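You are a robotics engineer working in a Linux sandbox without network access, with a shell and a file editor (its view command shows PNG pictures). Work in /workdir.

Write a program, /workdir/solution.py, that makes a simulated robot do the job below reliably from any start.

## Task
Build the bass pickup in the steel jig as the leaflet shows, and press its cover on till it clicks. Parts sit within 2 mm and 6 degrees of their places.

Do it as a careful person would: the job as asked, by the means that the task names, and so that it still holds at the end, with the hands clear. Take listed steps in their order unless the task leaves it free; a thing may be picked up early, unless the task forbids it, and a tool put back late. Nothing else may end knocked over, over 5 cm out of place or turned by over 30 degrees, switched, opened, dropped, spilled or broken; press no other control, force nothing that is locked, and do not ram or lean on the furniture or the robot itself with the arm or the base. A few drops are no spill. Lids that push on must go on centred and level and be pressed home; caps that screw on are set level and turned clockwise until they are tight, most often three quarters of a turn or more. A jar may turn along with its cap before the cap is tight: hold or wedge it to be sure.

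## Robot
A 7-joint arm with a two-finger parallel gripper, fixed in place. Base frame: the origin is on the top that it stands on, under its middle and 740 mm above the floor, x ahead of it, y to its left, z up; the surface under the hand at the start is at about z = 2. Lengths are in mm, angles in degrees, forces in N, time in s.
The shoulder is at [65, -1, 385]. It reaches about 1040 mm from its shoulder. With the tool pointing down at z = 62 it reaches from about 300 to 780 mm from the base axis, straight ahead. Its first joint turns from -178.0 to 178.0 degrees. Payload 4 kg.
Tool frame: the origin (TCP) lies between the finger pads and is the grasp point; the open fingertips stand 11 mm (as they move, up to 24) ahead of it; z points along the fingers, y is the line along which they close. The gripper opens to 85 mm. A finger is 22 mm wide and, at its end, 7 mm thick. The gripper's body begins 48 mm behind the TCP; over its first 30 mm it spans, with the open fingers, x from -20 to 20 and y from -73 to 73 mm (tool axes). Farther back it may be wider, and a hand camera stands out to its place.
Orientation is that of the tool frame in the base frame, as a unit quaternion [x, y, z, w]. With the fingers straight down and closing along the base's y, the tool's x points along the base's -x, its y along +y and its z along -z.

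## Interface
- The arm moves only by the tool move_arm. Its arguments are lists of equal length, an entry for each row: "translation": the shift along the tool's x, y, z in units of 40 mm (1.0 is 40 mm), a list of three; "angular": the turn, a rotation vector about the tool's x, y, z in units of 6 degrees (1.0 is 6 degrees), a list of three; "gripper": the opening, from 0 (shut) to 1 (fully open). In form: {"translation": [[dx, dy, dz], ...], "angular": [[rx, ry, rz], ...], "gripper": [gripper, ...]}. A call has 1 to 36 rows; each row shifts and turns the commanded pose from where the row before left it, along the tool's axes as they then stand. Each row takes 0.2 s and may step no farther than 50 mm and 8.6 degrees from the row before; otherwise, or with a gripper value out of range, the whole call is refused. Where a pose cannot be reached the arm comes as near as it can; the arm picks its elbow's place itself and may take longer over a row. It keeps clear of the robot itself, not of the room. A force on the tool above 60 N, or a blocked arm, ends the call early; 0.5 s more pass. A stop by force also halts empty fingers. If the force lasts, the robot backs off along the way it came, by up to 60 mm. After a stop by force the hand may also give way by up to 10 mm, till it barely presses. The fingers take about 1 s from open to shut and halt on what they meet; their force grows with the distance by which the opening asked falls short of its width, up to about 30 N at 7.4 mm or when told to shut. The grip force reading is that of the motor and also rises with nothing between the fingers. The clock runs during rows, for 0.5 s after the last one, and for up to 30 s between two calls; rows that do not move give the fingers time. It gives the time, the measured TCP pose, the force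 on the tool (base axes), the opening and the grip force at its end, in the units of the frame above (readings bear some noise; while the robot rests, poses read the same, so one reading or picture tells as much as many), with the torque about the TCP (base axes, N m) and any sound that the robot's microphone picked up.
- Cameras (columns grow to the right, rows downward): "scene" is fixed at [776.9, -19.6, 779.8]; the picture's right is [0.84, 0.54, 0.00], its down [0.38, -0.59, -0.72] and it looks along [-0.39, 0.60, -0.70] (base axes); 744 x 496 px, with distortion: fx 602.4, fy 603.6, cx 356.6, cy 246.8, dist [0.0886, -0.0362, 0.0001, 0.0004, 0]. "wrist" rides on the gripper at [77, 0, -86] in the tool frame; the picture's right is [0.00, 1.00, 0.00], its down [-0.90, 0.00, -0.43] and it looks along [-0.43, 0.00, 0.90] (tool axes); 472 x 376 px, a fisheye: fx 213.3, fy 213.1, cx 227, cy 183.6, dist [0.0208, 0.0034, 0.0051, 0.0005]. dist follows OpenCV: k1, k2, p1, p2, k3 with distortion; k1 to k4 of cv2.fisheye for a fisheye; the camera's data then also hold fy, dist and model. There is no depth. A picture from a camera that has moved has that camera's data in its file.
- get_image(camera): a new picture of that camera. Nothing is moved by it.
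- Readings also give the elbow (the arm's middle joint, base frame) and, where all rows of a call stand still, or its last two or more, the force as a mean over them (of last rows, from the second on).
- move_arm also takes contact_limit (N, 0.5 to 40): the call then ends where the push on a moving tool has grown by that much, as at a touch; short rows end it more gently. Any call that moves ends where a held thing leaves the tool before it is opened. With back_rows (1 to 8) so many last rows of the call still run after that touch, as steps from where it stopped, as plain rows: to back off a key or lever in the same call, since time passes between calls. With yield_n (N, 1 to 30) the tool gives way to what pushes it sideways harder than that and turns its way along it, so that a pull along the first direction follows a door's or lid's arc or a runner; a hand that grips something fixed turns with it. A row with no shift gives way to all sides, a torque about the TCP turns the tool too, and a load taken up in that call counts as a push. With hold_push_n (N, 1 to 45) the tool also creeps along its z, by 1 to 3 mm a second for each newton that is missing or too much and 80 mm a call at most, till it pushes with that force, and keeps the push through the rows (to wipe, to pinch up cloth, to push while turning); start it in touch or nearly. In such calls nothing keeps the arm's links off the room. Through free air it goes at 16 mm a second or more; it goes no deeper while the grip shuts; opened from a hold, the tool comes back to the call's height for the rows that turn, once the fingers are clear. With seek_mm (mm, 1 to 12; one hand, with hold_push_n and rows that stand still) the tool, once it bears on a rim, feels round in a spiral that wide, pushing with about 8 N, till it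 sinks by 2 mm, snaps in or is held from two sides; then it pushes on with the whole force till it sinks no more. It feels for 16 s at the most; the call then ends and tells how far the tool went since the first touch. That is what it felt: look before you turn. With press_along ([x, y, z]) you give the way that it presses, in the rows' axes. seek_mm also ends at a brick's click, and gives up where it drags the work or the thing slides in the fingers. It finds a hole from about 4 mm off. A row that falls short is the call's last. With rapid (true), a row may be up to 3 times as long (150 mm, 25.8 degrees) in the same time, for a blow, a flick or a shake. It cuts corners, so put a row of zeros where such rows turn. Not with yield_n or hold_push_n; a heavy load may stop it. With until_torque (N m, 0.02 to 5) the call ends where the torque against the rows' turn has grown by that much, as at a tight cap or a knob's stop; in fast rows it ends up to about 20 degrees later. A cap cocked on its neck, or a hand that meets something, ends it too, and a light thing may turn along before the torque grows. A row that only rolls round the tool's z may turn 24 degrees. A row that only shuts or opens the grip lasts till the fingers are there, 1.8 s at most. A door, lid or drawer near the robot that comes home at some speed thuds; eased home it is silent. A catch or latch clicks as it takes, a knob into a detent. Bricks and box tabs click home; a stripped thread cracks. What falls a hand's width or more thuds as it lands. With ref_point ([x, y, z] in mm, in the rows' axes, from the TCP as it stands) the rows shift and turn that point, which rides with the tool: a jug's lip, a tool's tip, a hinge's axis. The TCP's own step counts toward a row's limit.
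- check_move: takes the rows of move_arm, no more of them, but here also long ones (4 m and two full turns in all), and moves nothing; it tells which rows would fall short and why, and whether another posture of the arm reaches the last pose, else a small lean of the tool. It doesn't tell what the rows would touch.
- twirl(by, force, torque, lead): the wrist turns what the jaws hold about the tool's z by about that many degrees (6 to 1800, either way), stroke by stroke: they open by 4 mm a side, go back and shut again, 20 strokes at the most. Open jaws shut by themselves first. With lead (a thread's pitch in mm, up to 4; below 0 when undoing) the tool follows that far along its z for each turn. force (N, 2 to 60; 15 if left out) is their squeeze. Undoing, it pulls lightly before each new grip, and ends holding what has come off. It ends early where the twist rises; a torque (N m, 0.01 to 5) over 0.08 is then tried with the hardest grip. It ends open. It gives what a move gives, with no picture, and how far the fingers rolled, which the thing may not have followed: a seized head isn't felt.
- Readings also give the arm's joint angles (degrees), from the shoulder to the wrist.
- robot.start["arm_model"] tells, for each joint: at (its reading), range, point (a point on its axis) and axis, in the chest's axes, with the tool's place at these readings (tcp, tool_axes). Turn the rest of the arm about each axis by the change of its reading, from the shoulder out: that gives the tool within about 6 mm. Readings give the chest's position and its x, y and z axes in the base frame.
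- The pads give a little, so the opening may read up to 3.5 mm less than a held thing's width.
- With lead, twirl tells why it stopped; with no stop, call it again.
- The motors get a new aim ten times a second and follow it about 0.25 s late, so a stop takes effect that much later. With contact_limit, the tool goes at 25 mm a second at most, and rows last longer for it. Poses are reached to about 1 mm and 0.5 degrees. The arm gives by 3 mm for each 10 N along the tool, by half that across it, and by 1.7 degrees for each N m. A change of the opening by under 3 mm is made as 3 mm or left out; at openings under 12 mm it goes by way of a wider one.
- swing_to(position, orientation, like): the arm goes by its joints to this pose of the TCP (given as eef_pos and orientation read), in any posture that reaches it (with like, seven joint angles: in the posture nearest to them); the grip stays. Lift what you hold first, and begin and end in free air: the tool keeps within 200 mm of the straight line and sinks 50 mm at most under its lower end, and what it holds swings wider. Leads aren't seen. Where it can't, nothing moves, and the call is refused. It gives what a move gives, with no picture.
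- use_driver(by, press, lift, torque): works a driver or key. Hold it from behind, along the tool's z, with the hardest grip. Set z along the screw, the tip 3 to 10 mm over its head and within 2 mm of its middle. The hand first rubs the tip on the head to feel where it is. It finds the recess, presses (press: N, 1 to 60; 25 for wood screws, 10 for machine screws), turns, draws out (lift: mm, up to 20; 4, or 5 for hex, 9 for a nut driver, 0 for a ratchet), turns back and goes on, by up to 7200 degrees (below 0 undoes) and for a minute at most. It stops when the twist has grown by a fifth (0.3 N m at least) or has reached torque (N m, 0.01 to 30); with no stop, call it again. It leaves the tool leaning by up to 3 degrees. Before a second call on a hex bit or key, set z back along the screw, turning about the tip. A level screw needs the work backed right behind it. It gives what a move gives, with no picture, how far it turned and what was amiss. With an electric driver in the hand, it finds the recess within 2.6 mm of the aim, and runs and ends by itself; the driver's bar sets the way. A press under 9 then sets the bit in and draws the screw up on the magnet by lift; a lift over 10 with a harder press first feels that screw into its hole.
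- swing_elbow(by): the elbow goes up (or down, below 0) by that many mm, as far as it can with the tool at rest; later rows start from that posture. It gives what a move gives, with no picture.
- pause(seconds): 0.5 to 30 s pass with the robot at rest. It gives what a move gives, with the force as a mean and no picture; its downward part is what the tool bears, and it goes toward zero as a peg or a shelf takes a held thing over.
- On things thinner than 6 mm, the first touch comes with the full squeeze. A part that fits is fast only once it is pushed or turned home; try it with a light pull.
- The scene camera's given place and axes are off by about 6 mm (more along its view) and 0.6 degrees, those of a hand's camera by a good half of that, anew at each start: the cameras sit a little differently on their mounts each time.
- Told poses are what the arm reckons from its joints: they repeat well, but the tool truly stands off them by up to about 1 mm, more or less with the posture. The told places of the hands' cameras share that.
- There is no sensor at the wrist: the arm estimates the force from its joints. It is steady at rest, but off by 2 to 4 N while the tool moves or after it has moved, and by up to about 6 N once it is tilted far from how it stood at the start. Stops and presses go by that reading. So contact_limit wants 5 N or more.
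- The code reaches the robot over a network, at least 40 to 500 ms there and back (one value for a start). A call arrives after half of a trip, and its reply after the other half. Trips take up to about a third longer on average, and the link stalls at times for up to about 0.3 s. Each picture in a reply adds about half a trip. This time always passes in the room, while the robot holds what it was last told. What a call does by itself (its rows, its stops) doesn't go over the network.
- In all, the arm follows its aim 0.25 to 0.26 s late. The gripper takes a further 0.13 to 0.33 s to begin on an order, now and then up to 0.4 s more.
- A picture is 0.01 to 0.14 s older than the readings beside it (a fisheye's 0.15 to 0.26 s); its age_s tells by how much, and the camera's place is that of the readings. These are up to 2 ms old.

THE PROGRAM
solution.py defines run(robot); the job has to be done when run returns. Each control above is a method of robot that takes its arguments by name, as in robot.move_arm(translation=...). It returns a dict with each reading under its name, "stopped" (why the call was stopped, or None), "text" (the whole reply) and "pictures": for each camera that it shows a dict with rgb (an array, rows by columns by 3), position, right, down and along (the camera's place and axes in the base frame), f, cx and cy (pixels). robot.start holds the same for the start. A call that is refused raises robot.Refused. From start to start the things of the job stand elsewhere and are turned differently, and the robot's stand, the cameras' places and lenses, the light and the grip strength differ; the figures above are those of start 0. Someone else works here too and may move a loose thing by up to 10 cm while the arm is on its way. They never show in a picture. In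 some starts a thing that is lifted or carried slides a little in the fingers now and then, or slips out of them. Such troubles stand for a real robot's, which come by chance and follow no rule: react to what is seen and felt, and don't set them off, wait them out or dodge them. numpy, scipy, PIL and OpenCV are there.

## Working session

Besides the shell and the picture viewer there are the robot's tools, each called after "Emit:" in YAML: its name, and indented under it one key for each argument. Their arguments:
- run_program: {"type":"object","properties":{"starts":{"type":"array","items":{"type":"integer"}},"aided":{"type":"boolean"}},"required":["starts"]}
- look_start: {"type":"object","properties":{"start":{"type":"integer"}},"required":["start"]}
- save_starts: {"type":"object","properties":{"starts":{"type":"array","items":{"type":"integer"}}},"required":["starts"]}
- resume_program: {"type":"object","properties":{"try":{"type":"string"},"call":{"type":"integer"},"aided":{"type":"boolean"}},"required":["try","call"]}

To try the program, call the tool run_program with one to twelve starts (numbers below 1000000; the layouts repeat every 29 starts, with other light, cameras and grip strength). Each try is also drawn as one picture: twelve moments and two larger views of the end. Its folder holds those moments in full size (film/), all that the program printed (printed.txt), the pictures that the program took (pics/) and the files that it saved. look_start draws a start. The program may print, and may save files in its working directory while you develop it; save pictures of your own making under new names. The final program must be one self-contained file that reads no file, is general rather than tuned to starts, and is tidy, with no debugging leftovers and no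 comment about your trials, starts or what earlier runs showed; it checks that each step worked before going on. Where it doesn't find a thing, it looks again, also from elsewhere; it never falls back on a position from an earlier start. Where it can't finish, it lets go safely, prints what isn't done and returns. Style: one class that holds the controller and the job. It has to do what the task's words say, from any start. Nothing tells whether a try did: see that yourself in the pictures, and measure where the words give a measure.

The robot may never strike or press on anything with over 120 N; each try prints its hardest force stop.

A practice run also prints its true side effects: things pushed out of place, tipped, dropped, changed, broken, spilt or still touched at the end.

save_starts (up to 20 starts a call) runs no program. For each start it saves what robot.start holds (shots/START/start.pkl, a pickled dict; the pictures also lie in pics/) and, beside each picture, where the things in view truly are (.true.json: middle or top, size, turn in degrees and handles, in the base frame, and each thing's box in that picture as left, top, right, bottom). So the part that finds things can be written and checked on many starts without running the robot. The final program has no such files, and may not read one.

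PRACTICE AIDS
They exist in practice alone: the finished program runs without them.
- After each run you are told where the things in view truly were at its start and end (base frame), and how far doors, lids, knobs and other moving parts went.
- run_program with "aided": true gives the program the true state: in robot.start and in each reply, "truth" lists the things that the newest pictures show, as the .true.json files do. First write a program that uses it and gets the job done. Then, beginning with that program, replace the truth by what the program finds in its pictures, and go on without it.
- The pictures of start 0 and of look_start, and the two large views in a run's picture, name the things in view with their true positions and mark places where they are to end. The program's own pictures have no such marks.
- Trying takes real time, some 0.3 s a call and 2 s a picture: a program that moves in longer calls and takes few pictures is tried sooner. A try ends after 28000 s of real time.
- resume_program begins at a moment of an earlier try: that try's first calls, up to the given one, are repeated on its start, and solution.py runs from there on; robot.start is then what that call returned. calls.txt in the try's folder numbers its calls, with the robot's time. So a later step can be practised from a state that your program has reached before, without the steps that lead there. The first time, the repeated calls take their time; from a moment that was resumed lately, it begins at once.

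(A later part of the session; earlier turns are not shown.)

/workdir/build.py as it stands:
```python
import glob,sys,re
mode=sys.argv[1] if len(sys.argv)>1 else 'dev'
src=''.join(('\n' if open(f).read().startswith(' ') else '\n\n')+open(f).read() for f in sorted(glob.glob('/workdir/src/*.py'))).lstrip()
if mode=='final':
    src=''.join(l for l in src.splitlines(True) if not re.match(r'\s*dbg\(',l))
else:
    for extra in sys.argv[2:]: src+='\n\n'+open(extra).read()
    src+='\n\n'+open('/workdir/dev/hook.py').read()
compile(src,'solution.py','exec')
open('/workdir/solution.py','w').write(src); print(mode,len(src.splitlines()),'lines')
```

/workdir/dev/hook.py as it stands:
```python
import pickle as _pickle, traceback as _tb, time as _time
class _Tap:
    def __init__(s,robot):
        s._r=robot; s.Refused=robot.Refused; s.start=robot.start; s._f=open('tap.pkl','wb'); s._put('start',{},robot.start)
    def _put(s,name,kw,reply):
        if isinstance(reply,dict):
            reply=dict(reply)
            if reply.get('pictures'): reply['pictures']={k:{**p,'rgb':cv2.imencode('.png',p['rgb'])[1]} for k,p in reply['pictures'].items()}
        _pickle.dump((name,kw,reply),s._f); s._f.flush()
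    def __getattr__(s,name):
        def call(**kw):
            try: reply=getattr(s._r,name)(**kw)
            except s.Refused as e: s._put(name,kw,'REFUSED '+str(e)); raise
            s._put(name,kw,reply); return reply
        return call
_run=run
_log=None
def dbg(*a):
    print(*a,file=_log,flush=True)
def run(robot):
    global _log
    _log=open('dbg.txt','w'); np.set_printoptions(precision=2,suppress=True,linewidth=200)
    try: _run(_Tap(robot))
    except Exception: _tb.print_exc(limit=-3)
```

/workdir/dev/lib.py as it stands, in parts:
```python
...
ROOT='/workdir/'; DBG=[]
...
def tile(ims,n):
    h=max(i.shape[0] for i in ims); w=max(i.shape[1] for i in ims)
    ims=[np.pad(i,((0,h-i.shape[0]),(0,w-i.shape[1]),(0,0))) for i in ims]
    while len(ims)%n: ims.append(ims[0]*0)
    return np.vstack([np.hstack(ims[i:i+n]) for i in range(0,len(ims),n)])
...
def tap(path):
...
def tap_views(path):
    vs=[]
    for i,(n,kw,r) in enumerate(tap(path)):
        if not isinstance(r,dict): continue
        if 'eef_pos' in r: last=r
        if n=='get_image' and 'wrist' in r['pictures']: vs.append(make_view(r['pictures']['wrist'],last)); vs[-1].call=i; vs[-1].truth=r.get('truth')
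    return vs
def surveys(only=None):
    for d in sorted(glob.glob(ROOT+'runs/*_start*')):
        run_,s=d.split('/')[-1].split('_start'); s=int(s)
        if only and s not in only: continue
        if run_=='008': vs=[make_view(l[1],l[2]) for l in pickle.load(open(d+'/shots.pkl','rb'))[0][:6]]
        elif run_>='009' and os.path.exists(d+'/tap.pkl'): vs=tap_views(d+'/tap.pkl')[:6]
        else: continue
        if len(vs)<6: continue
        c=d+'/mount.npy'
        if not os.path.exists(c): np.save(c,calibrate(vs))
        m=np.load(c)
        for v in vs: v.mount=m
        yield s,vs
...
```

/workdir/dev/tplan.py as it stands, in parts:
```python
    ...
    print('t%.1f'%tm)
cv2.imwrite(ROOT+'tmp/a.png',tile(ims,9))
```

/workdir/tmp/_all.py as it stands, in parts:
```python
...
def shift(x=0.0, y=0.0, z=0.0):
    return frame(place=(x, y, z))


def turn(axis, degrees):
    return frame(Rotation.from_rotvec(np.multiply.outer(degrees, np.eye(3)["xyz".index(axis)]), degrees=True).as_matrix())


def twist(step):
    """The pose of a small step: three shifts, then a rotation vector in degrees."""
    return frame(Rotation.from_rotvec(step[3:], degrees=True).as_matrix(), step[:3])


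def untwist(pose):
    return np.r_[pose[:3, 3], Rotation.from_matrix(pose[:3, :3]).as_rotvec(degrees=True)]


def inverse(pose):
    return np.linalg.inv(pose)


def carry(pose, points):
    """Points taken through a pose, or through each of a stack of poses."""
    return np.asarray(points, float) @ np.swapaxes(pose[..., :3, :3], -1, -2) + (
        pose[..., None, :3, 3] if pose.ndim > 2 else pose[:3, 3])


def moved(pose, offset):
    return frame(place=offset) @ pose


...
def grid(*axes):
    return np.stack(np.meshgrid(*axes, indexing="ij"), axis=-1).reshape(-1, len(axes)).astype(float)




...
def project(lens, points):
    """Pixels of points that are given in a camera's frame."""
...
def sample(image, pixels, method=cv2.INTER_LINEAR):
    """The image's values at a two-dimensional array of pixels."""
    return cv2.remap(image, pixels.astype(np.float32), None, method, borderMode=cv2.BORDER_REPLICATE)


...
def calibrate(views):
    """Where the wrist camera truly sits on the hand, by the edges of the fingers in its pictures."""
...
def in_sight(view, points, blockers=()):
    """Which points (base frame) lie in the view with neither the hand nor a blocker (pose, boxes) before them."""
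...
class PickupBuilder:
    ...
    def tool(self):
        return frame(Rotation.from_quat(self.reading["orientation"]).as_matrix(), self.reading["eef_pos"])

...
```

```bash
cd /workdir/dev && cat > vcalls.py <<'E'
from lib import *
# usage: vcalls.py run call... [-b x0,y0,x1,y1] [-z zoom] [-n cols]
a=sys.argv[1:]; box=(116,90,356,330); z=2; n=3
for f in('-b','-z','-n'):
    if f in a:
        i=a.index(f); v=a[i+1]; del a[i:i+2]
        if f=='-b': box=tuple(map(int,v.split(',')))
        elif f=='-z': z=float(v)
        else: n=int(v)
d=glob.glob(ROOT+f'runs/{a[0]}*')[0]
V={v.call:v for v in tap_views(d+'/tap.pkl')}
if len(a)==1: print(list(V)); sys.exit()
ims=[]
for c in map(int,a[1:]):
    c=min(V,key=lambda k:abs(k-c)) if c>=0 else sorted(V)[c]
    im=cv2.resize(np.ascontiguousarray(V[c].lens['rgb'][box[1]:box[3],box[0]:box[2],::-1]),None,fx=z,fy=z,interpolation=cv2.INTER_CUBIC)
    cv2.putText(im,str(c),(5,20),0,0.7,(0,255,255),2); ims.append(im)
cv2.imwrite(ROOT+'tmp/a.png',tile(ims,n))
E
python vcalls.py 010 50 79 88 165 171 174 357 362 367 -b 126,110,336,300 -z 2.2
```

```text
(no output)
```

View /workdir/tmp/a.png

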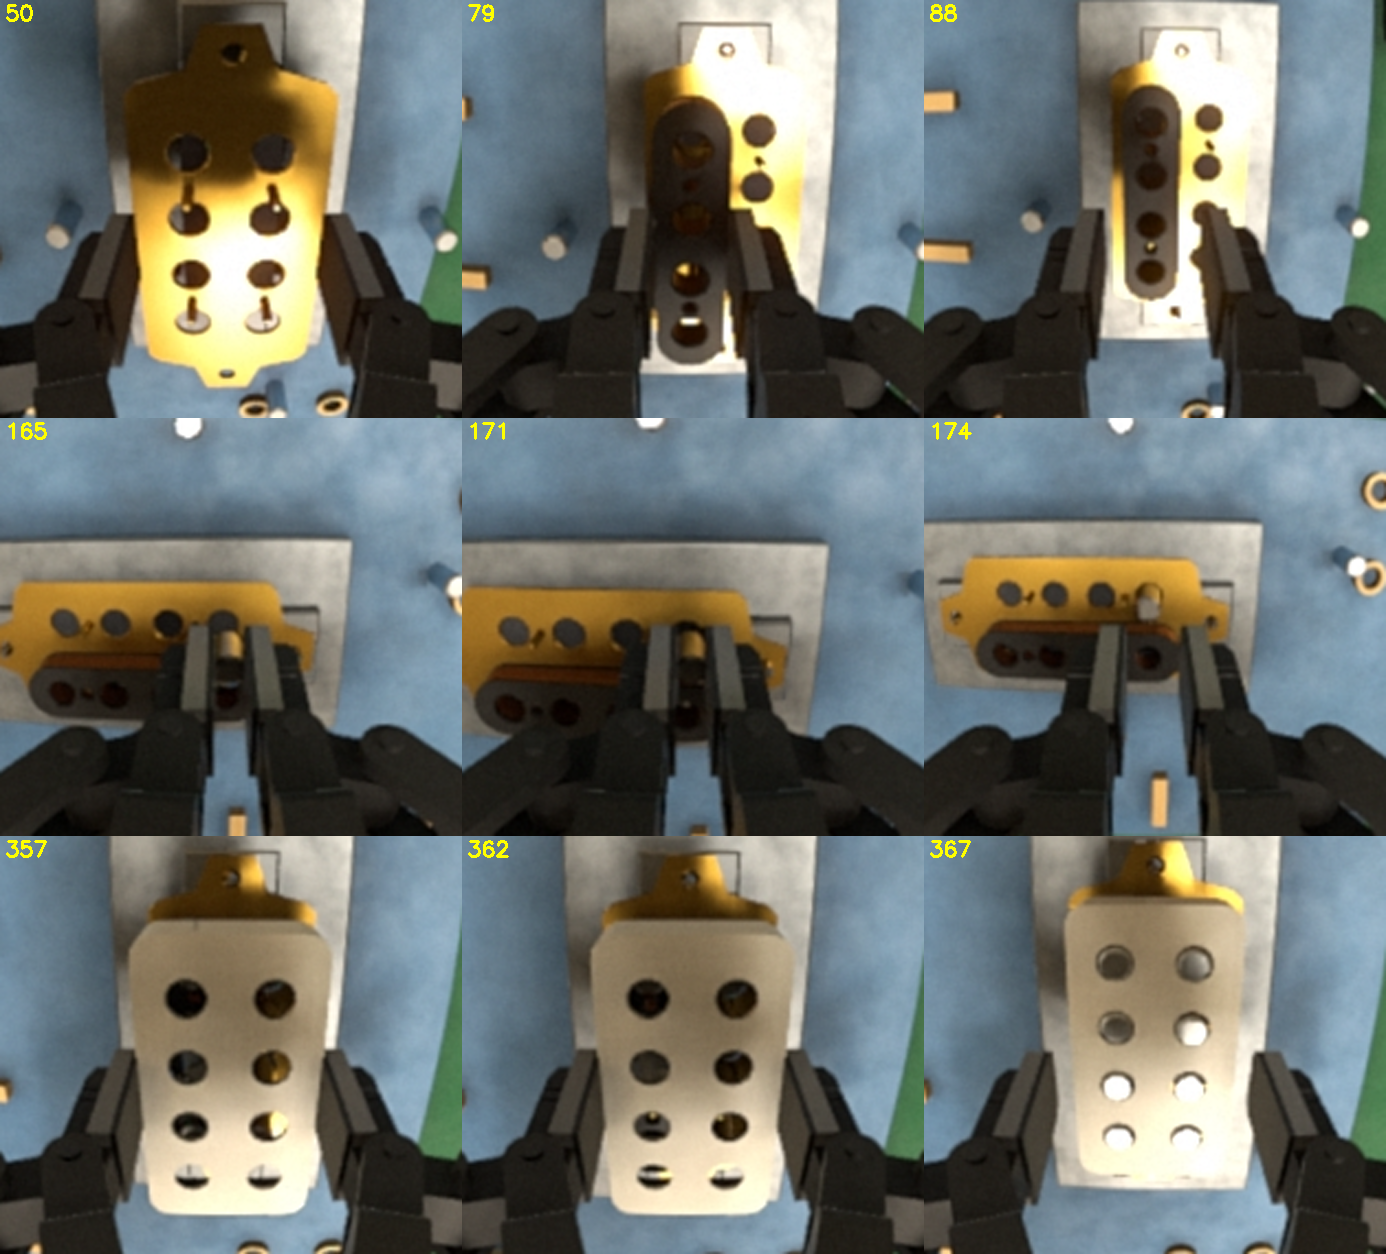

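```bash
cd /workdir && sed -n 28,34p runs/010_start44/calls.txt && cat > dev/x_fine.py <<'E'
def run(robot):
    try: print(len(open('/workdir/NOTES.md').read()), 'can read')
    except Exception as e: print('no read',e)
    print(sorted(robot.start))
    def mv(t,n=1,**kw):
        robot.move_arm(translation=[[x/40 for x in t]]+[[0,0,0]]*(n-1),angular=[[0,0,0]]*n,gripper=[0]*n,**kw); robot.get_image(camera='wrist')
    mv((0,0,-5)); mv((0,0,0)); mv((0,0,0))
    for ax in (0,1):
        for s in [0.25]*6+[-0.25]*8+[1,-1,1,-0.5,0.5]:
            t=[0,0,0]; t[ax]=s; mv(t)
    for k in range(4):
        robot.move_arm(translation=[[0,0,-0.25],[0,0,0.25]],angular=[[0,0,0]]*2,gripper=[0]*2); robot.get_image(camera='wrist')
    for k in range(5): mv((0,0,-1.5))
    for k in range(5): mv((0,0,1.5))
E
python build.py dev dev/x_fine.py
```

```text
28 47.5 s get_image
29 48.4 s move_arm
30 49.3 s move_arm
31 49.4 s get_image
32 50.4 s move_arm
33 51.2 s move_arm
34 52.1 s move_arm
dev 1138 lines
```

Emit:
resume_program:
  try: "010_start44"
  call: 31

```text
start 44: the program ran to its end; ended at 110 s after 110 calls; force stops 0; side effects: bp magnet is still touched; picture: runs/011_start44/film.png
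truly, at the start (base frame, mm): pickup jig middle [395.0, 530.0, 23.0], turned 90.0 degrees; bar magnet middle [295.0, 365.0, 21.0], turned 90.0 degrees; base plate middle [283.0, 530.0, 24.0], turned 90.0 degrees; wound coil middle [497.0, 631.0, 12.0], turned -89.0 degrees; wound coil middle [369.0, 653.0, 17.0], turned -12.0 degrees; pole piece middle [474.0, 513.0, 20.0], turned -164.0 degrees; pole piece middle [336.0, 516.0, 20.0], turned -26.0 degrees; pole piece middle [419.0, 415.0, 20.0], turned -39.0 degrees; pole piece middle [503.0, 411.0, 12.0], turned 55.0 degrees; pole piece middle [226.0, 447.0, 12.0], turned -37.0 degrees; pole piece middle [354.0, 272.0, 12.0], turned -107.0 degrees; pole piece middle [316.0, 452.0, 20.0], turned 9.0 degrees; pole piece middle [307.0, 424.0, 20.0], turned -104.0 degrees; bass pickup cover middle [262.0, 690.0, 18.0], turned 159.0 degrees; pick tin middle [422.0, 155.0, 30.0], turned 90.0 degrees; wax jar middle [499.0, 155.0, 25.0], turned 90.0 degrees
truly, at the end (base frame, mm): pickup jig middle [395.0, 530.0, 23.0], turned 90.0 degrees; bar magnet middle [395.0, 532.0, 39.0], turned 90.0 degrees; base plate middle [283.0, 530.0, 24.0], turned 90.0 degrees; wound coil middle [497.0, 631.0, 12.0], turned -89.0 degrees; wound coil middle [369.0, 653.0, 17.0], turned -12.0 degrees; pole piece middle [474.0, 513.0, 20.0], turned -164.0 degrees; pole piece middle [336.0, 516.0, 20.0], turned -26.0 degrees; pole piece middle [419.0, 415.0, 20.0], turned -39.0 degrees; pole piece middle [503.0, 411.0, 12.0], turned 55.0 degrees; pole piece middle [226.0, 447.0, 12.0], turned -37.0 degrees; pole piece middle [354.0, 272.0, 12.0], turned -107.0 degrees; pole piece middle [316.0, 452.0, 20.0], turned 9.0 degrees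; pole piece middle [307.0, 424.0, 20.0], turned -104.0 degrees; bass pickup cover middle [262.0, 690.0, 18.0], turned 159.0 degrees; blue job board middle [365.0, 530.0, 10.0], turned 90.0 degrees; polish bottle middle [430.0, 230.0, 52.0], turned 90.0 degrees
1647 can read
['arm_model', 'chest axes', 'chest position', 'clock', 'eef_pos', 'elbow', 'grasp_force', 'grip_width', 'joint angles', 'moment', 'orientation', 'pictures', 'stopped', 'taken', 'text', 'wrist_force']
```

```bash
cd /workdir/dev && cat > t6.py <<'E'
from lib import *
from scipy.optimize import least_squares
np.set_printoptions(precision=2,suppress=True,linewidth=200)
m=calibrate(tap_views(ROOT+'runs/010_start44/tap.pkl')[:6])
T=tap(ROOT+'runs/011_start44/tap.pkl'); vs=tap_views(ROOT+'runs/011_start44/tap.pkl'); V={v.call:v for v in vs}
print(vs[0].lens['right'],vs[0].lens['position'])
for v in vs: v.mount=m; v.g=cv2.GaussianBlur(v.lens['rgb'].astype(np.float32).mean(2),(0,0),1.0)
jig=shift(394.9,529.5,16)@turn('z',90)
P=grid(np.arange(-110,200,1.5),np.arange(-150,151,1.5),[0])
onj=(np.abs(P[:,0])<75.5)&(np.abs(P[:,1])<40.5); P[:,2]=np.where(onj,6,-6); P=carry(jig,P)
v0=vs[1]
held=[(v0.tool@shift(0,0,22),[(np.array([-48,-26,-10]),np.array([48,26,10]))])]
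P=P[in_sight(v0,P,held)]; P=P[:len(P)//100*100].reshape(-1,100,3)
def img(v,d): return sample(v.g,project(v.lens,carry(inverse(moved(v.tool,d[:3])@twist(np.r_[0,0,0,d[3:]])@v.mount),P)),cv2.INTER_CUBIC).ravel()
ref=img(v0,np.zeros(6)); cmd=np.zeros(3)
R0=v0.tool[:3,:3]
for i,(n,kw,r) in enumerate(T):
    if n=='move_arm': cmd+=np.sum(kw['translation'],0)*40
    if n=='get_image':
        v=V[i]
        d=np.zeros(3)
        for it in range(6):
            f=lambda d: img(v,np.r_[d,0,0,0]); a=f(d); J=np.array([(f(d+e*.2)-f(d-e*.2))/.4 for e in np.eye(3)]+[-a]).T; res=ref-a; w=1/(1+(res/6)**2)
            d=d+np.linalg.lstsq(J*w[:,None],res*w,rcond=None)[0][:3]
        told=R0.T@(v.tool[:3,3]-v0.tool[:3,3]); cam=R0.T@(np.array(v.lens['position'])-v.tool[:3,:3]@[76.55,.45,-85.15]-v0.tool[:3,3])
        print(i,'cmd',cmd+[0,0,5],'told',told,'true',told+R0.T@d,'true-told',R0.T@d,'cam-told',cam-told,untwist(inverse(v0.tool)@v.tool)[3:])
E
python t6.py
```

```text
[ 1.    0.01 -0.01] [394.6 614.6 140. ]
2 cmd [0. 0. 0.] told [ 0.02 -0.3   0.2 ] true [ 0.13 -0.28  0.17] true-told [ 0.11  0.02 -0.03] cam-told [0.2  0.36 0.04] [ 0.02 -0.02  0.  ]
4 cmd [0. 0. 0.] told [0. 0. 0.] true [0. 0. 0.] true-told [0. 0. 0.] cam-told [0.34 0.19 0.06] [ 0. -0.  0.]
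6 cmd [0. 0. 0.] told [0.01 0.   0.1 ] true [-0.   -0.    0.04] true-told [-0.01 -0.   -0.05] cam-told [ 0.32  0.19 -0.04] [-0. -0.  0.]
8 cmd [0.25 0.   0.  ] told [0. 0. 0.] true [-0.02 -0.    0.05] true-told [-0.02 -0.    0.05] cam-told [0.33 0.19 0.06] [-0. -0.  0.]
10 cmd [0.5 0.  0. ] told [0. 0. 0.] true [-0.02 -0.01  0.04] true-told [-0.02 -0.01  0.04] cam-told [0.33 0.19 0.06] [ 0. -0.  0.]
12 cmd [0.75 0.   0.  ] told [0. 0. 0.] true [-0.01 -0.02  0.04] true-told [-0.01 -0.02  0.04] cam-told [0.33 0.19 0.06] [ 0. -0.  0.]
14 cmd [1. 0. 0.] told [1.44 0.11 0.48] true [1.5  0.05 0.4 ] true-told [ 0.06 -0.06 -0.08] cam-told [0.11 0.1  0.24] [ 0.01 -0.03 -0.02]
16 cmd [1.25 0.   0.  ] told [1.33 0.41 0.29] true [1.44 0.3  0.18] true-told [ 0.11 -0.11 -0.11] cam-told [ 0.33 -0.    0.15] [-0.   -0.01 -0.  ]
18 cmd [1.5 0.  0. ] told [1.33 0.41 0.29] true [1.37 0.28 0.21] true-told [ 0.04 -0.13 -0.08] cam-told [ 0.24 -0.01  0.26] [ 0.   -0.01 -0.  ]
20 cmd [1.25 0.   0.  ] told [1.33 0.41 0.29] true [1.37 0.3  0.2 ] true-told [ 0.04 -0.11 -0.09] cam-told [ 0.24 -0.01  0.26] [ 0.   -0.01 -0.  ]
22 cmd [1. 0. 0.] told [1.33 0.41 0.29] true [1.41 0.31 0.22] true-told [ 0.08 -0.1  -0.07] cam-told [ 0.24 -0.    0.26] [-0.   -0.01 -0.  ]
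24 cmd [0.75 0.   0.  ] told [1.33 0.41 0.29] true [1.38 0.29 0.2 ] true-told [ 0.06 -0.12 -0.09] cam-told [ 0.24 -0.01  0.26] [ 0.   -0.01 -0.  ]
26 cmd [0.5 0.  0. ] told [1.33 0.41 0.29] true [1.39 0.28 0.18] true-told [ 0.07 -0.13 -0.1 ] cam-told [ 0.24 -0.    0.26] [ 0.   -0.01 -0.01]
28 cmd [0.25 0.   0.  ] told [ 0.16  0.2  -0.52] true [-0.11  0.23 -0.76] true-told [-0.27  0.03 -0.25] cam-told [ 0.05  0.28 -0.09] [-0.    0.02  0.01]
30 cmd [0. 0. 0.] told [ 0.19 -0.1  -0.12] true [-0.13 -0.05 -0.37] true-told [-0.32  0.05 -0.25] cam-told [-0.09  0.48 -0.21] [0.01 0.   0.  ]
32 cmd [-0.25  0.    0.  ] told [ 0.28  0.   -0.22] true [-0.05 -0.01 -0.44] true-told [-0.34 -0.01 -0.22] cam-told [-0.16  0.39  0.01] [-0.    0.01  0.  ]
34 cmd [-0.5  0.   0. ] told [-0.13  0.3  -0.29] true [-0.13 -0.06 -0.15] true-told [-0.01 -0.35  0.15] cam-told [0.25 0.09 0.17] [0.   0.01 0.  ]
36 cmd [0.5 0.  0. ] told [ 0.94 -0.09  0.42] true [ 0.91 -0.1   0.22] true-told [-0.02 -0.01 -0.2 ] cam-told [0.11 0.42 0.14] [-0.01 -0.02 -0.01]
38 cmd [-0.5  0.   0. ] told [ 0.31 -0.1   0.08] true [ 0.05 -0.28  0.16] true-told [-0.26 -0.18  0.09] cam-told [0.26 0.01 0.18] [-0.02  0.01  0.01]
40 cmd [0.5 0.  0. ] told [0.73 0.71 0.44] true [0.64 0.54 0.4 ] true-told [-0.1  -0.16 -0.03] cam-told [ 0.33 -0.11  0.23] [ 0.   -0.02  0.  ]
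42 cmd [0. 0. 0.] told [0.73 0.71 0.34] true [0.61 0.57 0.33] true-told [-0.11 -0.14 -0.01] cam-told [0.34 0.01 0.16] [-0.01 -0.    0.  ]
44 cmd [0.5 0.  0. ] told [0.73 0.71 0.34] true [0.61 0.55 0.37] true-told [-0.12 -0.15  0.03] cam-told [ 0.34 -0.    0.16] [-0.01 -0.    0.  ]
46 cmd [0.5  0.25 0.  ] told [0.73 0.71 0.34] true [0.61 0.55 0.37] true-told [-0.12 -0.16  0.03] cam-told [ 0.35 -0.    0.26] [-0. -0.  0.]
48 cmd [0.5 0.5 0. ] told [0.73 0.71 0.34] true [0.61 0.55 0.37] true-told [-0.12 -0.15  0.03] cam-told [0.35 0.   0.26] [-0.01 -0.    0.  ]
50 cmd [0.5  0.75 0.  ] told [0.73 0.71 0.34] true [0.61 0.55 0.36] true-told [-0.11 -0.15  0.02] cam-told [0.34 0.   0.16] [-0.01 -0.    0.  ]
52 cmd [0.5 1.  0. ] told [0.73 0.71 0.34] true [0.6  0.56 0.42] true-told [-0.12 -0.15  0.08] cam-told [ 0.34 -0.    0.16] [-0.01 -0.    0.01]
54 cmd [0.5  1.25 0.  ] told [0.73 0.71 0.34] true [0.61 0.55 0.37] true-told [-0.12 -0.16  0.03] cam-told [ 0.35 -0.    0.26] [-0.01 -0.    0.01]
56 cmd [0.5 1.5 0. ] told [ 1.24  1.41 -0.71] true [ 1.19  1.51 -0.58] true-told [-0.04  0.1   0.13] cam-told [-0.04  0.16  0.39] [0.01 0.   0.01]
58 cmd [0.5  1.25 0.  ] told [1.21 1.31 0.19] true [1.04 1.33 0.06] true-told [-0.18  0.02 -0.13] cam-told [-0.19  0.17 -0.11] [ 0.01 -0.01  0.  ]
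60 cmd [0.5 1.  0. ] told [1.3  1.31 0.09] true [ 1.06  1.37 -0.02] true-told [-0.25  0.06 -0.11] cam-told [-0.18  0.17 -0.1 ] [ 0.01  0.   -0.  ]
62 cmd [0.5  0.75 0.  ] told [1.31 1.31 0.19] true [ 1.07  1.36 -0.01] true-told [-0.24  0.05 -0.2 ] cam-told [-0.19  0.17 -0.2 ] [0.01 0.   0.  ]
64 cmd [0.5 0.5 0. ] told [0.73 0.81 0.34] true [0.41 0.53 0.24] true-told [-0.32 -0.28 -0.09] cam-told [ 0.05  0.01 -0.09] [-0.01  0.02 -0.  ]
66 cmd [0.5  0.25 0.  ] told [0.73 0.81 0.44] true [0.46 0.51 0.34] true-told [-0.28 -0.3  -0.1 ] cam-told [-0.07 -0.1  -0.  ] [-0.    0.   -0.01]
68 cmd [0.5 0.  0. ] told [0.83 0.81 0.43] true [0.46 0.49 0.3 ] true-told [-0.37 -0.31 -0.12] cam-told [-0.06 -0.1  -0.  ] [-0.    0.   -0.01]
70 cmd [ 0.5  -0.25  0.  ] told [0.73 0.81 0.44] true [0.46 0.5  0.31] true-told [-0.28 -0.3  -0.12] cam-told [-0.06 -0.09 -0.  ] [-0.    0.   -0.01]
72 cmd [ 0.5 -0.5  0. ] told [0.73 0.81 0.44] true [0.46 0.5  0.3 ] true-told [-0.27 -0.31 -0.13] cam-told [-0.06 -0.1  -0.  ] [-0.    0.   -0.01]
74 cmd [0.5 0.5 0. ] told [0.73 0.81 0.44] true [0.45 0.5  0.31] true-told [-0.28 -0.31 -0.13] cam-told [-0.06 -0.1  -0.  ] [-0.    0.   -0.01]
76 cmd [ 0.5 -0.5  0. ] told [0.73 0.81 0.44] true [0.46 0.48 0.31] true-told [-0.27 -0.33 -0.13] cam-told [-0.06 -0.1  -0.  ] [-0.    0.   -0.01]
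78 cmd [0.5 0.5 0. ] told [0.73 0.81 0.44] true [0.46 0.51 0.31] true-told [-0.27 -0.3  -0.12] cam-told [-0.06 -0.1  -0.  ] [-0.    0.   -0.01]
80 cmd [0.5 0.  0. ] told [0.73 0.81 0.44] true [0.45 0.49 0.32] true-told [-0.28 -0.31 -0.12] cam-told [-0.06 -0.1  -0.  ] [-0.    0.   -0.01]
82 cmd [0.5 0.5 0. ] told [0.73 0.81 0.44] true [0.46 0.49 0.31] true-told [-0.28 -0.32 -0.13] cam-told [-0.06 -0.1  -0.  ] [-0.    0.   -0.01]
84 cmd [0.5 0.5 0. ] told [ 1.22  0.8  -0.91] true [ 1.05  0.58 -0.57] true-told [-0.17 -0.23  0.34] cam-told [0.3  0.01 0.31] [-0.04  0.03  0.02]
86 cmd [0.5 0.5 0. ] told [ 0.96  1.1  -0.49] true [ 0.86  0.97 -0.43] true-told [-0.1  -0.13  0.06] cam-told [0.11 0.1  0.42] [-0.03  0.03  0.03]
88 cmd [0.5 0.5 0. ] told [ 0.59  1.   -0.05] true [ 0.59  0.86 -0.07] true-told [ 0.   -0.15 -0.01] cam-told [0.05 0.4  0.28] [-0.01 -0.    0.  ]
90 cmd [0.5 0.5 0. ] told [0.55 0.91 0.65] true [0.47 0.91 0.64] true-told [-0.08  0.   -0.01] cam-told [0.03 0.48 0.08] [ 0. -0.  0.]
92 cmd [ 0.5  0.5 -1.5] told [ 0.47  1.2  -1.55] true [ 0.31  0.97 -1.72] true-told [-0.15 -0.23 -0.17] cam-told [ 0.07 -0.11  0.2 ] [-0.    0.01  0.  ]
94 cmd [ 0.5  0.5 -3. ] told [ 1.33  0.3  -3.22] true [ 1.05  0.15 -3.43] true-told [-0.28 -0.15 -0.21] cam-told [-0.14  0.24  0.31] [-0.02  0.01 -0.01]
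96 cmd [ 0.5  0.5 -4.5] told [ 0.87  0.38 -5.19] true [ 0.78  0.35 -5.34] true-told [-0.09 -0.03 -0.15] cam-told [0.21 0.07 0.42] [0.   0.03 0.01]
98 cmd [ 0.5  0.5 -6. ] told [ 0.86  0.48 -5.29] true [ 0.99  0.74 -5.68] true-told [ 0.13  0.26 -0.38] cam-told [ 0.22  0.19 -0.04] [-0.   -0.01  0.01]
100 cmd [ 0.5  0.5 -7.5] told [ 0.92  0.87 -8.11] true [ 0.79  0.77 -8.29] true-told [-0.14 -0.11 -0.18] cam-told [ 0.1  -0.    0.41] [-0.    0.02 -0.  ]
102 cmd [ 0.5  0.5 -6. ] told [ 0.89  0.68 -6.1 ] true [ 0.66  0.52 -6.16] true-told [-0.23 -0.16 -0.06] cam-told [0.12 0.29 0.06] [ 0.   -0.01  0.  ]
104 cmd [ 0.5  0.5 -4.5] told [ 0.92  0.39 -4.59] true [ 0.91  0.54 -4.71] true-told [-0.    0.16 -0.12] cam-told [0.14 0.5  0.54] [-0.   -0.02 -0.  ]
106 cmd [ 0.5  0.5 -3. ] told [ 0.86  0.69 -2.88] true [ 0.77  0.45 -2.97] true-told [-0.09 -0.25 -0.08] cam-told [ 0.33 -0.01  0.24] [-0.01 -0.01  0.01]
108 cmd [ 0.5  0.5 -1.5] told [ 0.96  0.5  -1.69] true [ 0.92  0.5  -1.81] true-told [-0.04  0.   -0.13] cam-told [0.14 0.08 0.26] [ 0.01 -0.01 -0.  ]
110 cmd [0.5 0.5 0. ] told [0.5  1.2  0.05] true [0.37 1.13 0.01] true-told [-0.13 -0.07 -0.04] cam-told [ 0.36 -0.22  0.27] [0.   0.01 0.01]
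```

```bash
cd /workdir && grep -rhi "reach\|falls short\|fell short" runs/00*/printed.txt | cut -c1-300 | sort | uniq -c | sort -rn | head -8; cd dev; cat > t7.py <<'E'
from lib import *
np.set_printoptions(precision=0,suppress=True,linewidth=200)
T=tap(ROOT+'runs/010_start44/tap.pkl'); p=T[0][2]['pictures']['scene']
cv2.imwrite(ROOT+'tmp/a.png',cv2.resize(p['rgb'][:300,:400,::-1],None,fx=3,fy=3,interpolation=cv2.INTER_CUBIC))
for u,v in[(175,270),(290,140)]:
    d=np.array(p['along'])+np.array(p['right'])*(u-p['cx'])/p['f']+np.array(p['down'])*(v-p['cy'])/p['f']; print(p['position']-d*p['position'][2]/d[2])
E
python t7.py
```

```text
[ 94. 451.   0.]
[ 38. 860.   0.]
```

View /workdir/tmp/a.png

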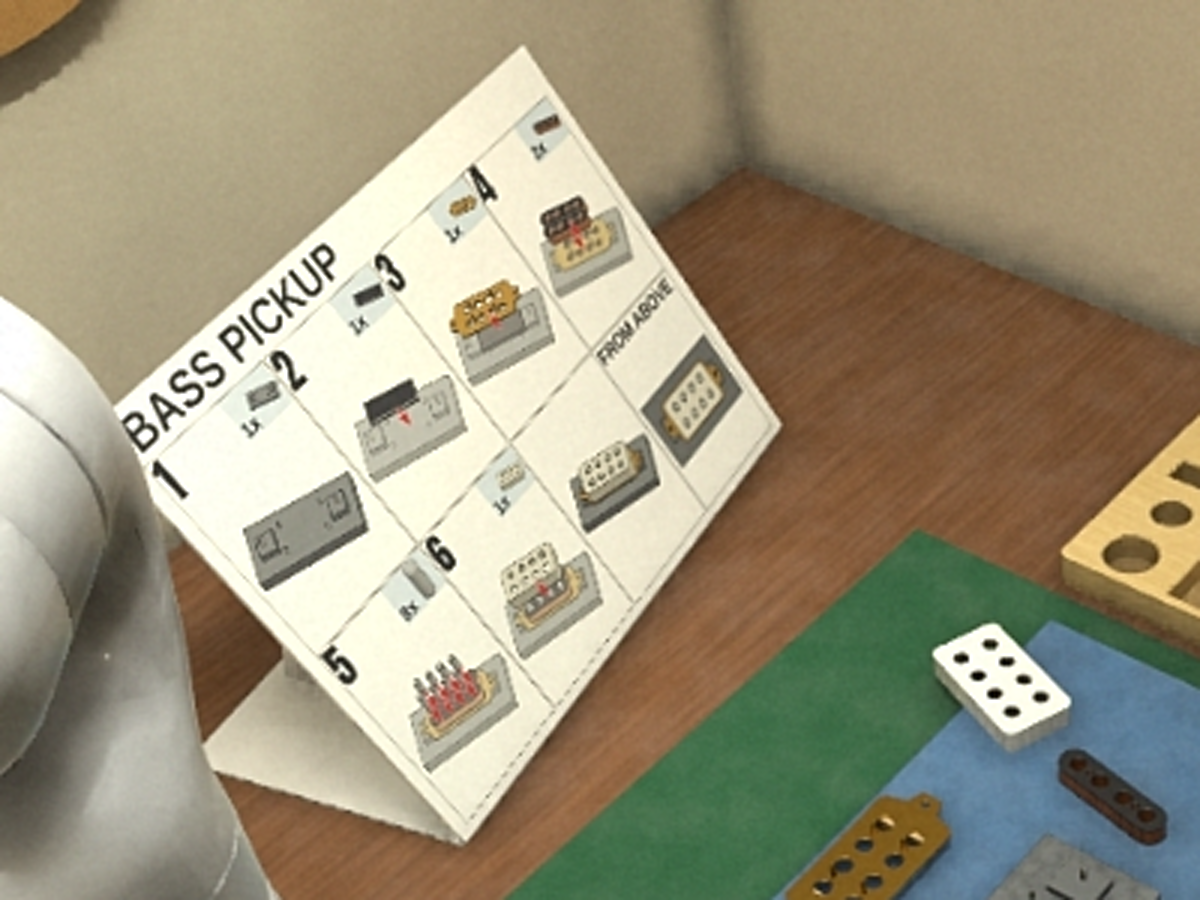

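```bash
cd /workdir && cat > dev/x_reach.py <<'E'
def run(robot):
    def show(tag,r): dbg(tag,r['clock'],r['eef_pos'],r['joint angles'],r['elbow'],r['stopped'],[l for l in r['text'].split('\n') if l.split(':')[0] not in r or 'stop' in l or 'row' in l or 'reach' in l])
    def mv(rows,**kw):
        r=robot.move_arm(translation=[[x/40 for x in t[:3]] for t in rows],angular=[[x/6 for x in (t[3:] or (0,0,0))] for t in rows],gripper=[0]*len(rows),**kw); show(str(len(rows)),r); return r
    mv([(0,0,-30)]*3)
    mv([(30,0,0)]*8+[(0,0,-10)]*3+[(-30,0,0)]*8)
    mv([(0,0,0)])
    mv([(30,0,0)]*7)
    mv([(0,0,0)])
    mv([(-30,0,0)]*7)
    mv([(0,0,0,0,0,20)]*6)
    show('elbow',robot.swing_elbow(by=200))
    mv([(0,0,0)])
    mv([(0,0,0,0,0,-20)]*12)
    show('elbow',robot.swing_elbow(by=200))
    mv([(0,0,0,0,0,20)]*6)
    show('elbow',robot.swing_elbow(by=30))
    show('pause',robot.pause(seconds=0.5))
E
python build.py dev dev/x_reach.py
```

```text
dev 1142 lines
```

Emit:
resume_program:
  try: "010_start44"
  call: 31

```text
start 44: the program ran to its end; ended at 75 s after 14 calls; force stops 0; side effects: bp magnet is still touched; picture: runs/012_start44/film.png
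truly, at the start (base frame, mm): pickup jig middle [395.0, 530.0, 23.0], turned 90.0 degrees; bar magnet middle [295.0, 365.0, 21.0], turned 90.0 degrees; base plate middle [283.0, 530.0, 24.0], turned 90.0 degrees; wound coil middle [497.0, 631.0, 12.0], turned -89.0 degrees; wound coil middle [369.0, 653.0, 17.0], turned -12.0 degrees; pole piece middle [474.0, 513.0, 20.0], turned -164.0 degrees; pole piece middle [336.0, 516.0, 20.0], turned -26.0 degrees; pole piece middle [419.0, 415.0, 20.0], turned -39.0 degrees; pole piece middle [503.0, 411.0, 12.0], turned 55.0 degrees; pole piece middle [226.0, 447.0, 12.0], turned -37.0 degrees; pole piece middle [354.0, 272.0, 12.0], turned -107.0 degrees; pole piece middle [316.0, 452.0, 20.0], turned 9.0 degrees; pole piece middle [307.0, 424.0, 20.0], turned -104.0 degrees; bass pickup cover middle [262.0, 690.0, 18.0], turned 159.0 degrees; pick tin middle [422.0, 155.0, 30.0], turned 90.0 degrees; wax jar middle [499.0, 155.0, 25.0], turned 90.0 degrees
truly, at the end (base frame, mm): pickup jig middle [395.0, 530.0, 23.0], turned 90.0 degrees; bar magnet middle [395.0, 418.0, 132.0], turned 90.0 degrees; base plate middle [283.0, 530.0, 24.0], turned 90.0 degrees; wound coil middle [497.0, 631.0, 12.0], turned -89.0 degrees; wound coil middle [369.0, 653.0, 17.0], turned -12.0 degrees; pole piece middle [474.0, 513.0, 20.0], turned -164.0 degrees; pole piece middle [336.0, 516.0, 20.0], turned -26.0 degrees; pole piece middle [419.0, 415.0, 20.0], turned -39.0 degrees; pole piece middle [503.0, 411.0, 12.0], turned 55.0 degrees; pole piece middle [226.0, 447.0, 12.0], turned -37.0 degrees; pole piece middle [354.0, 272.0, 12.0], turned -107.0 degrees; pole piece middle [316.0, 452.0, 20.0], turned 9.0 degrees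; pole piece middle [307.0, 424.0, 20.0], turned -104.0 degrees; bass pickup cover middle [262.0, 690.0, 18.0], turned 159.0 degrees; blue job board middle [365.0, 530.0, 10.0], turned 90.0 degrees; polish bottle middle [430.0, 230.0, 52.0], turned 90.0 degrees
```

```bash
cd /workdir && cat runs/012_start44/dbg.txt | cut -c1-420; head -3 runs/012_start44/calls.txt; tail -2 runs/012_start44/calls.txt
```

```text
3 50.9 [394.0, 538.9, 146.0] [50.3, 64.2, -24.4, 51.9, 25.1, 72.6, 19.0] [306.1, 287.0, 569.9] None []
19 52.7 [394.2, 626.7, 138.6] [62.5, 84.6, -21.9, 2.2, 24.0, 97.5, 26.8] [258.8, 369.0, 426.9] None ['out of reach, approached as far as the arm can: row 4 (row 4: joint 4 at its end (1 is at the shoulder); short by 31.0 mm and 0.0 degrees)']
1 53.6 [394.3, 626.7, 139.1] [62.4, 84.6, -21.9, 2.3, 24.0, 97.4, 26.8] [259.0, 367.9, 426.9] None []
7 54.6 [393.1, 628.3, 138.9] [62.7, 85.0, -21.9, 1.3, 24.0, 97.8, 26.9] [257.1, 370.0, 424.2] None ['out of reach, approached as far as the arm can: row 1 (row 1: joint 4 at its end (1 is at the shoulder); short by 28.0 mm and 0.0 degrees)']
1 55.4 [393.1, 628.1, 138.5] [62.8, 85.1, -21.9, 1.2, 24.0, 97.9, 27.0] [256.9, 370.1, 423.0] None []
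7 58.2 [394.1, 418.4, 154.2] [39.8, 51.1, -24.1, 81.0, 25.3, 57.1, 18.7] [314.1, 204.1, 650.9] None []
6 60.4 [394.2, 418.9, 154.4] [82.5, 60.2, 59.0, 83.3, -49.1, 68.3, -46.4] [117.1, 362.9, 588.9] None []
elbow 62.9 [394.3, 418.6, 154.5] [57.4, 48.2, 8.2, 82.1, -4.1, 53.5, -79.0] [234.0, 262.1, 665.1] None ['out of reach, approached as far as the arm can: row 1']
1 63.8 [394.1, 418.4, 154.2] [57.5, 48.2, 8.2, 82.1, -4.2, 53.5, -79.0] [234.0, 262.1, 665.1] None []
12 68.0 [393.8, 419.1, 154.5] [24.0, 65.4, -62.7, 80.4, 59.1, 74.4, 117.6] [410.9, 146.1, 565.2] None []
elbow 70.5 [393.9, 419.2, 154.8] [43.7, 49.6, -16.5, 81.4, 18.5, 55.2, 143.8] [295.0, 217.0, 659.1] None ['out of reach, approached as far as the arm can: row 1']
6 72.5 [393.5, 419.5, 154.9] [84.9, 63.8, 66.3, 83.2, -55.1, 73.1, 76.8] [103.2, 378.0, 565.0] None []
elbow 73.8 [394.1, 418.6, 154.6] [81.7, 59.3, 56.9, 83.2, -47.2, 67.4, 72.2] [121.2, 358.9, 595.2] None []
pause 74.9 [394.1, 418.6, 154.6] [81.7, 59.3, 56.9, 83.2, -47.3, 67.4, 72.3] [121.0, 360.0, 595.2] None []
1 3.5 s move_arm
2 3.6 s get_image
3 5.4 s move_arm
44 73.8 s swing_elbow
45 74.9 s pause
```

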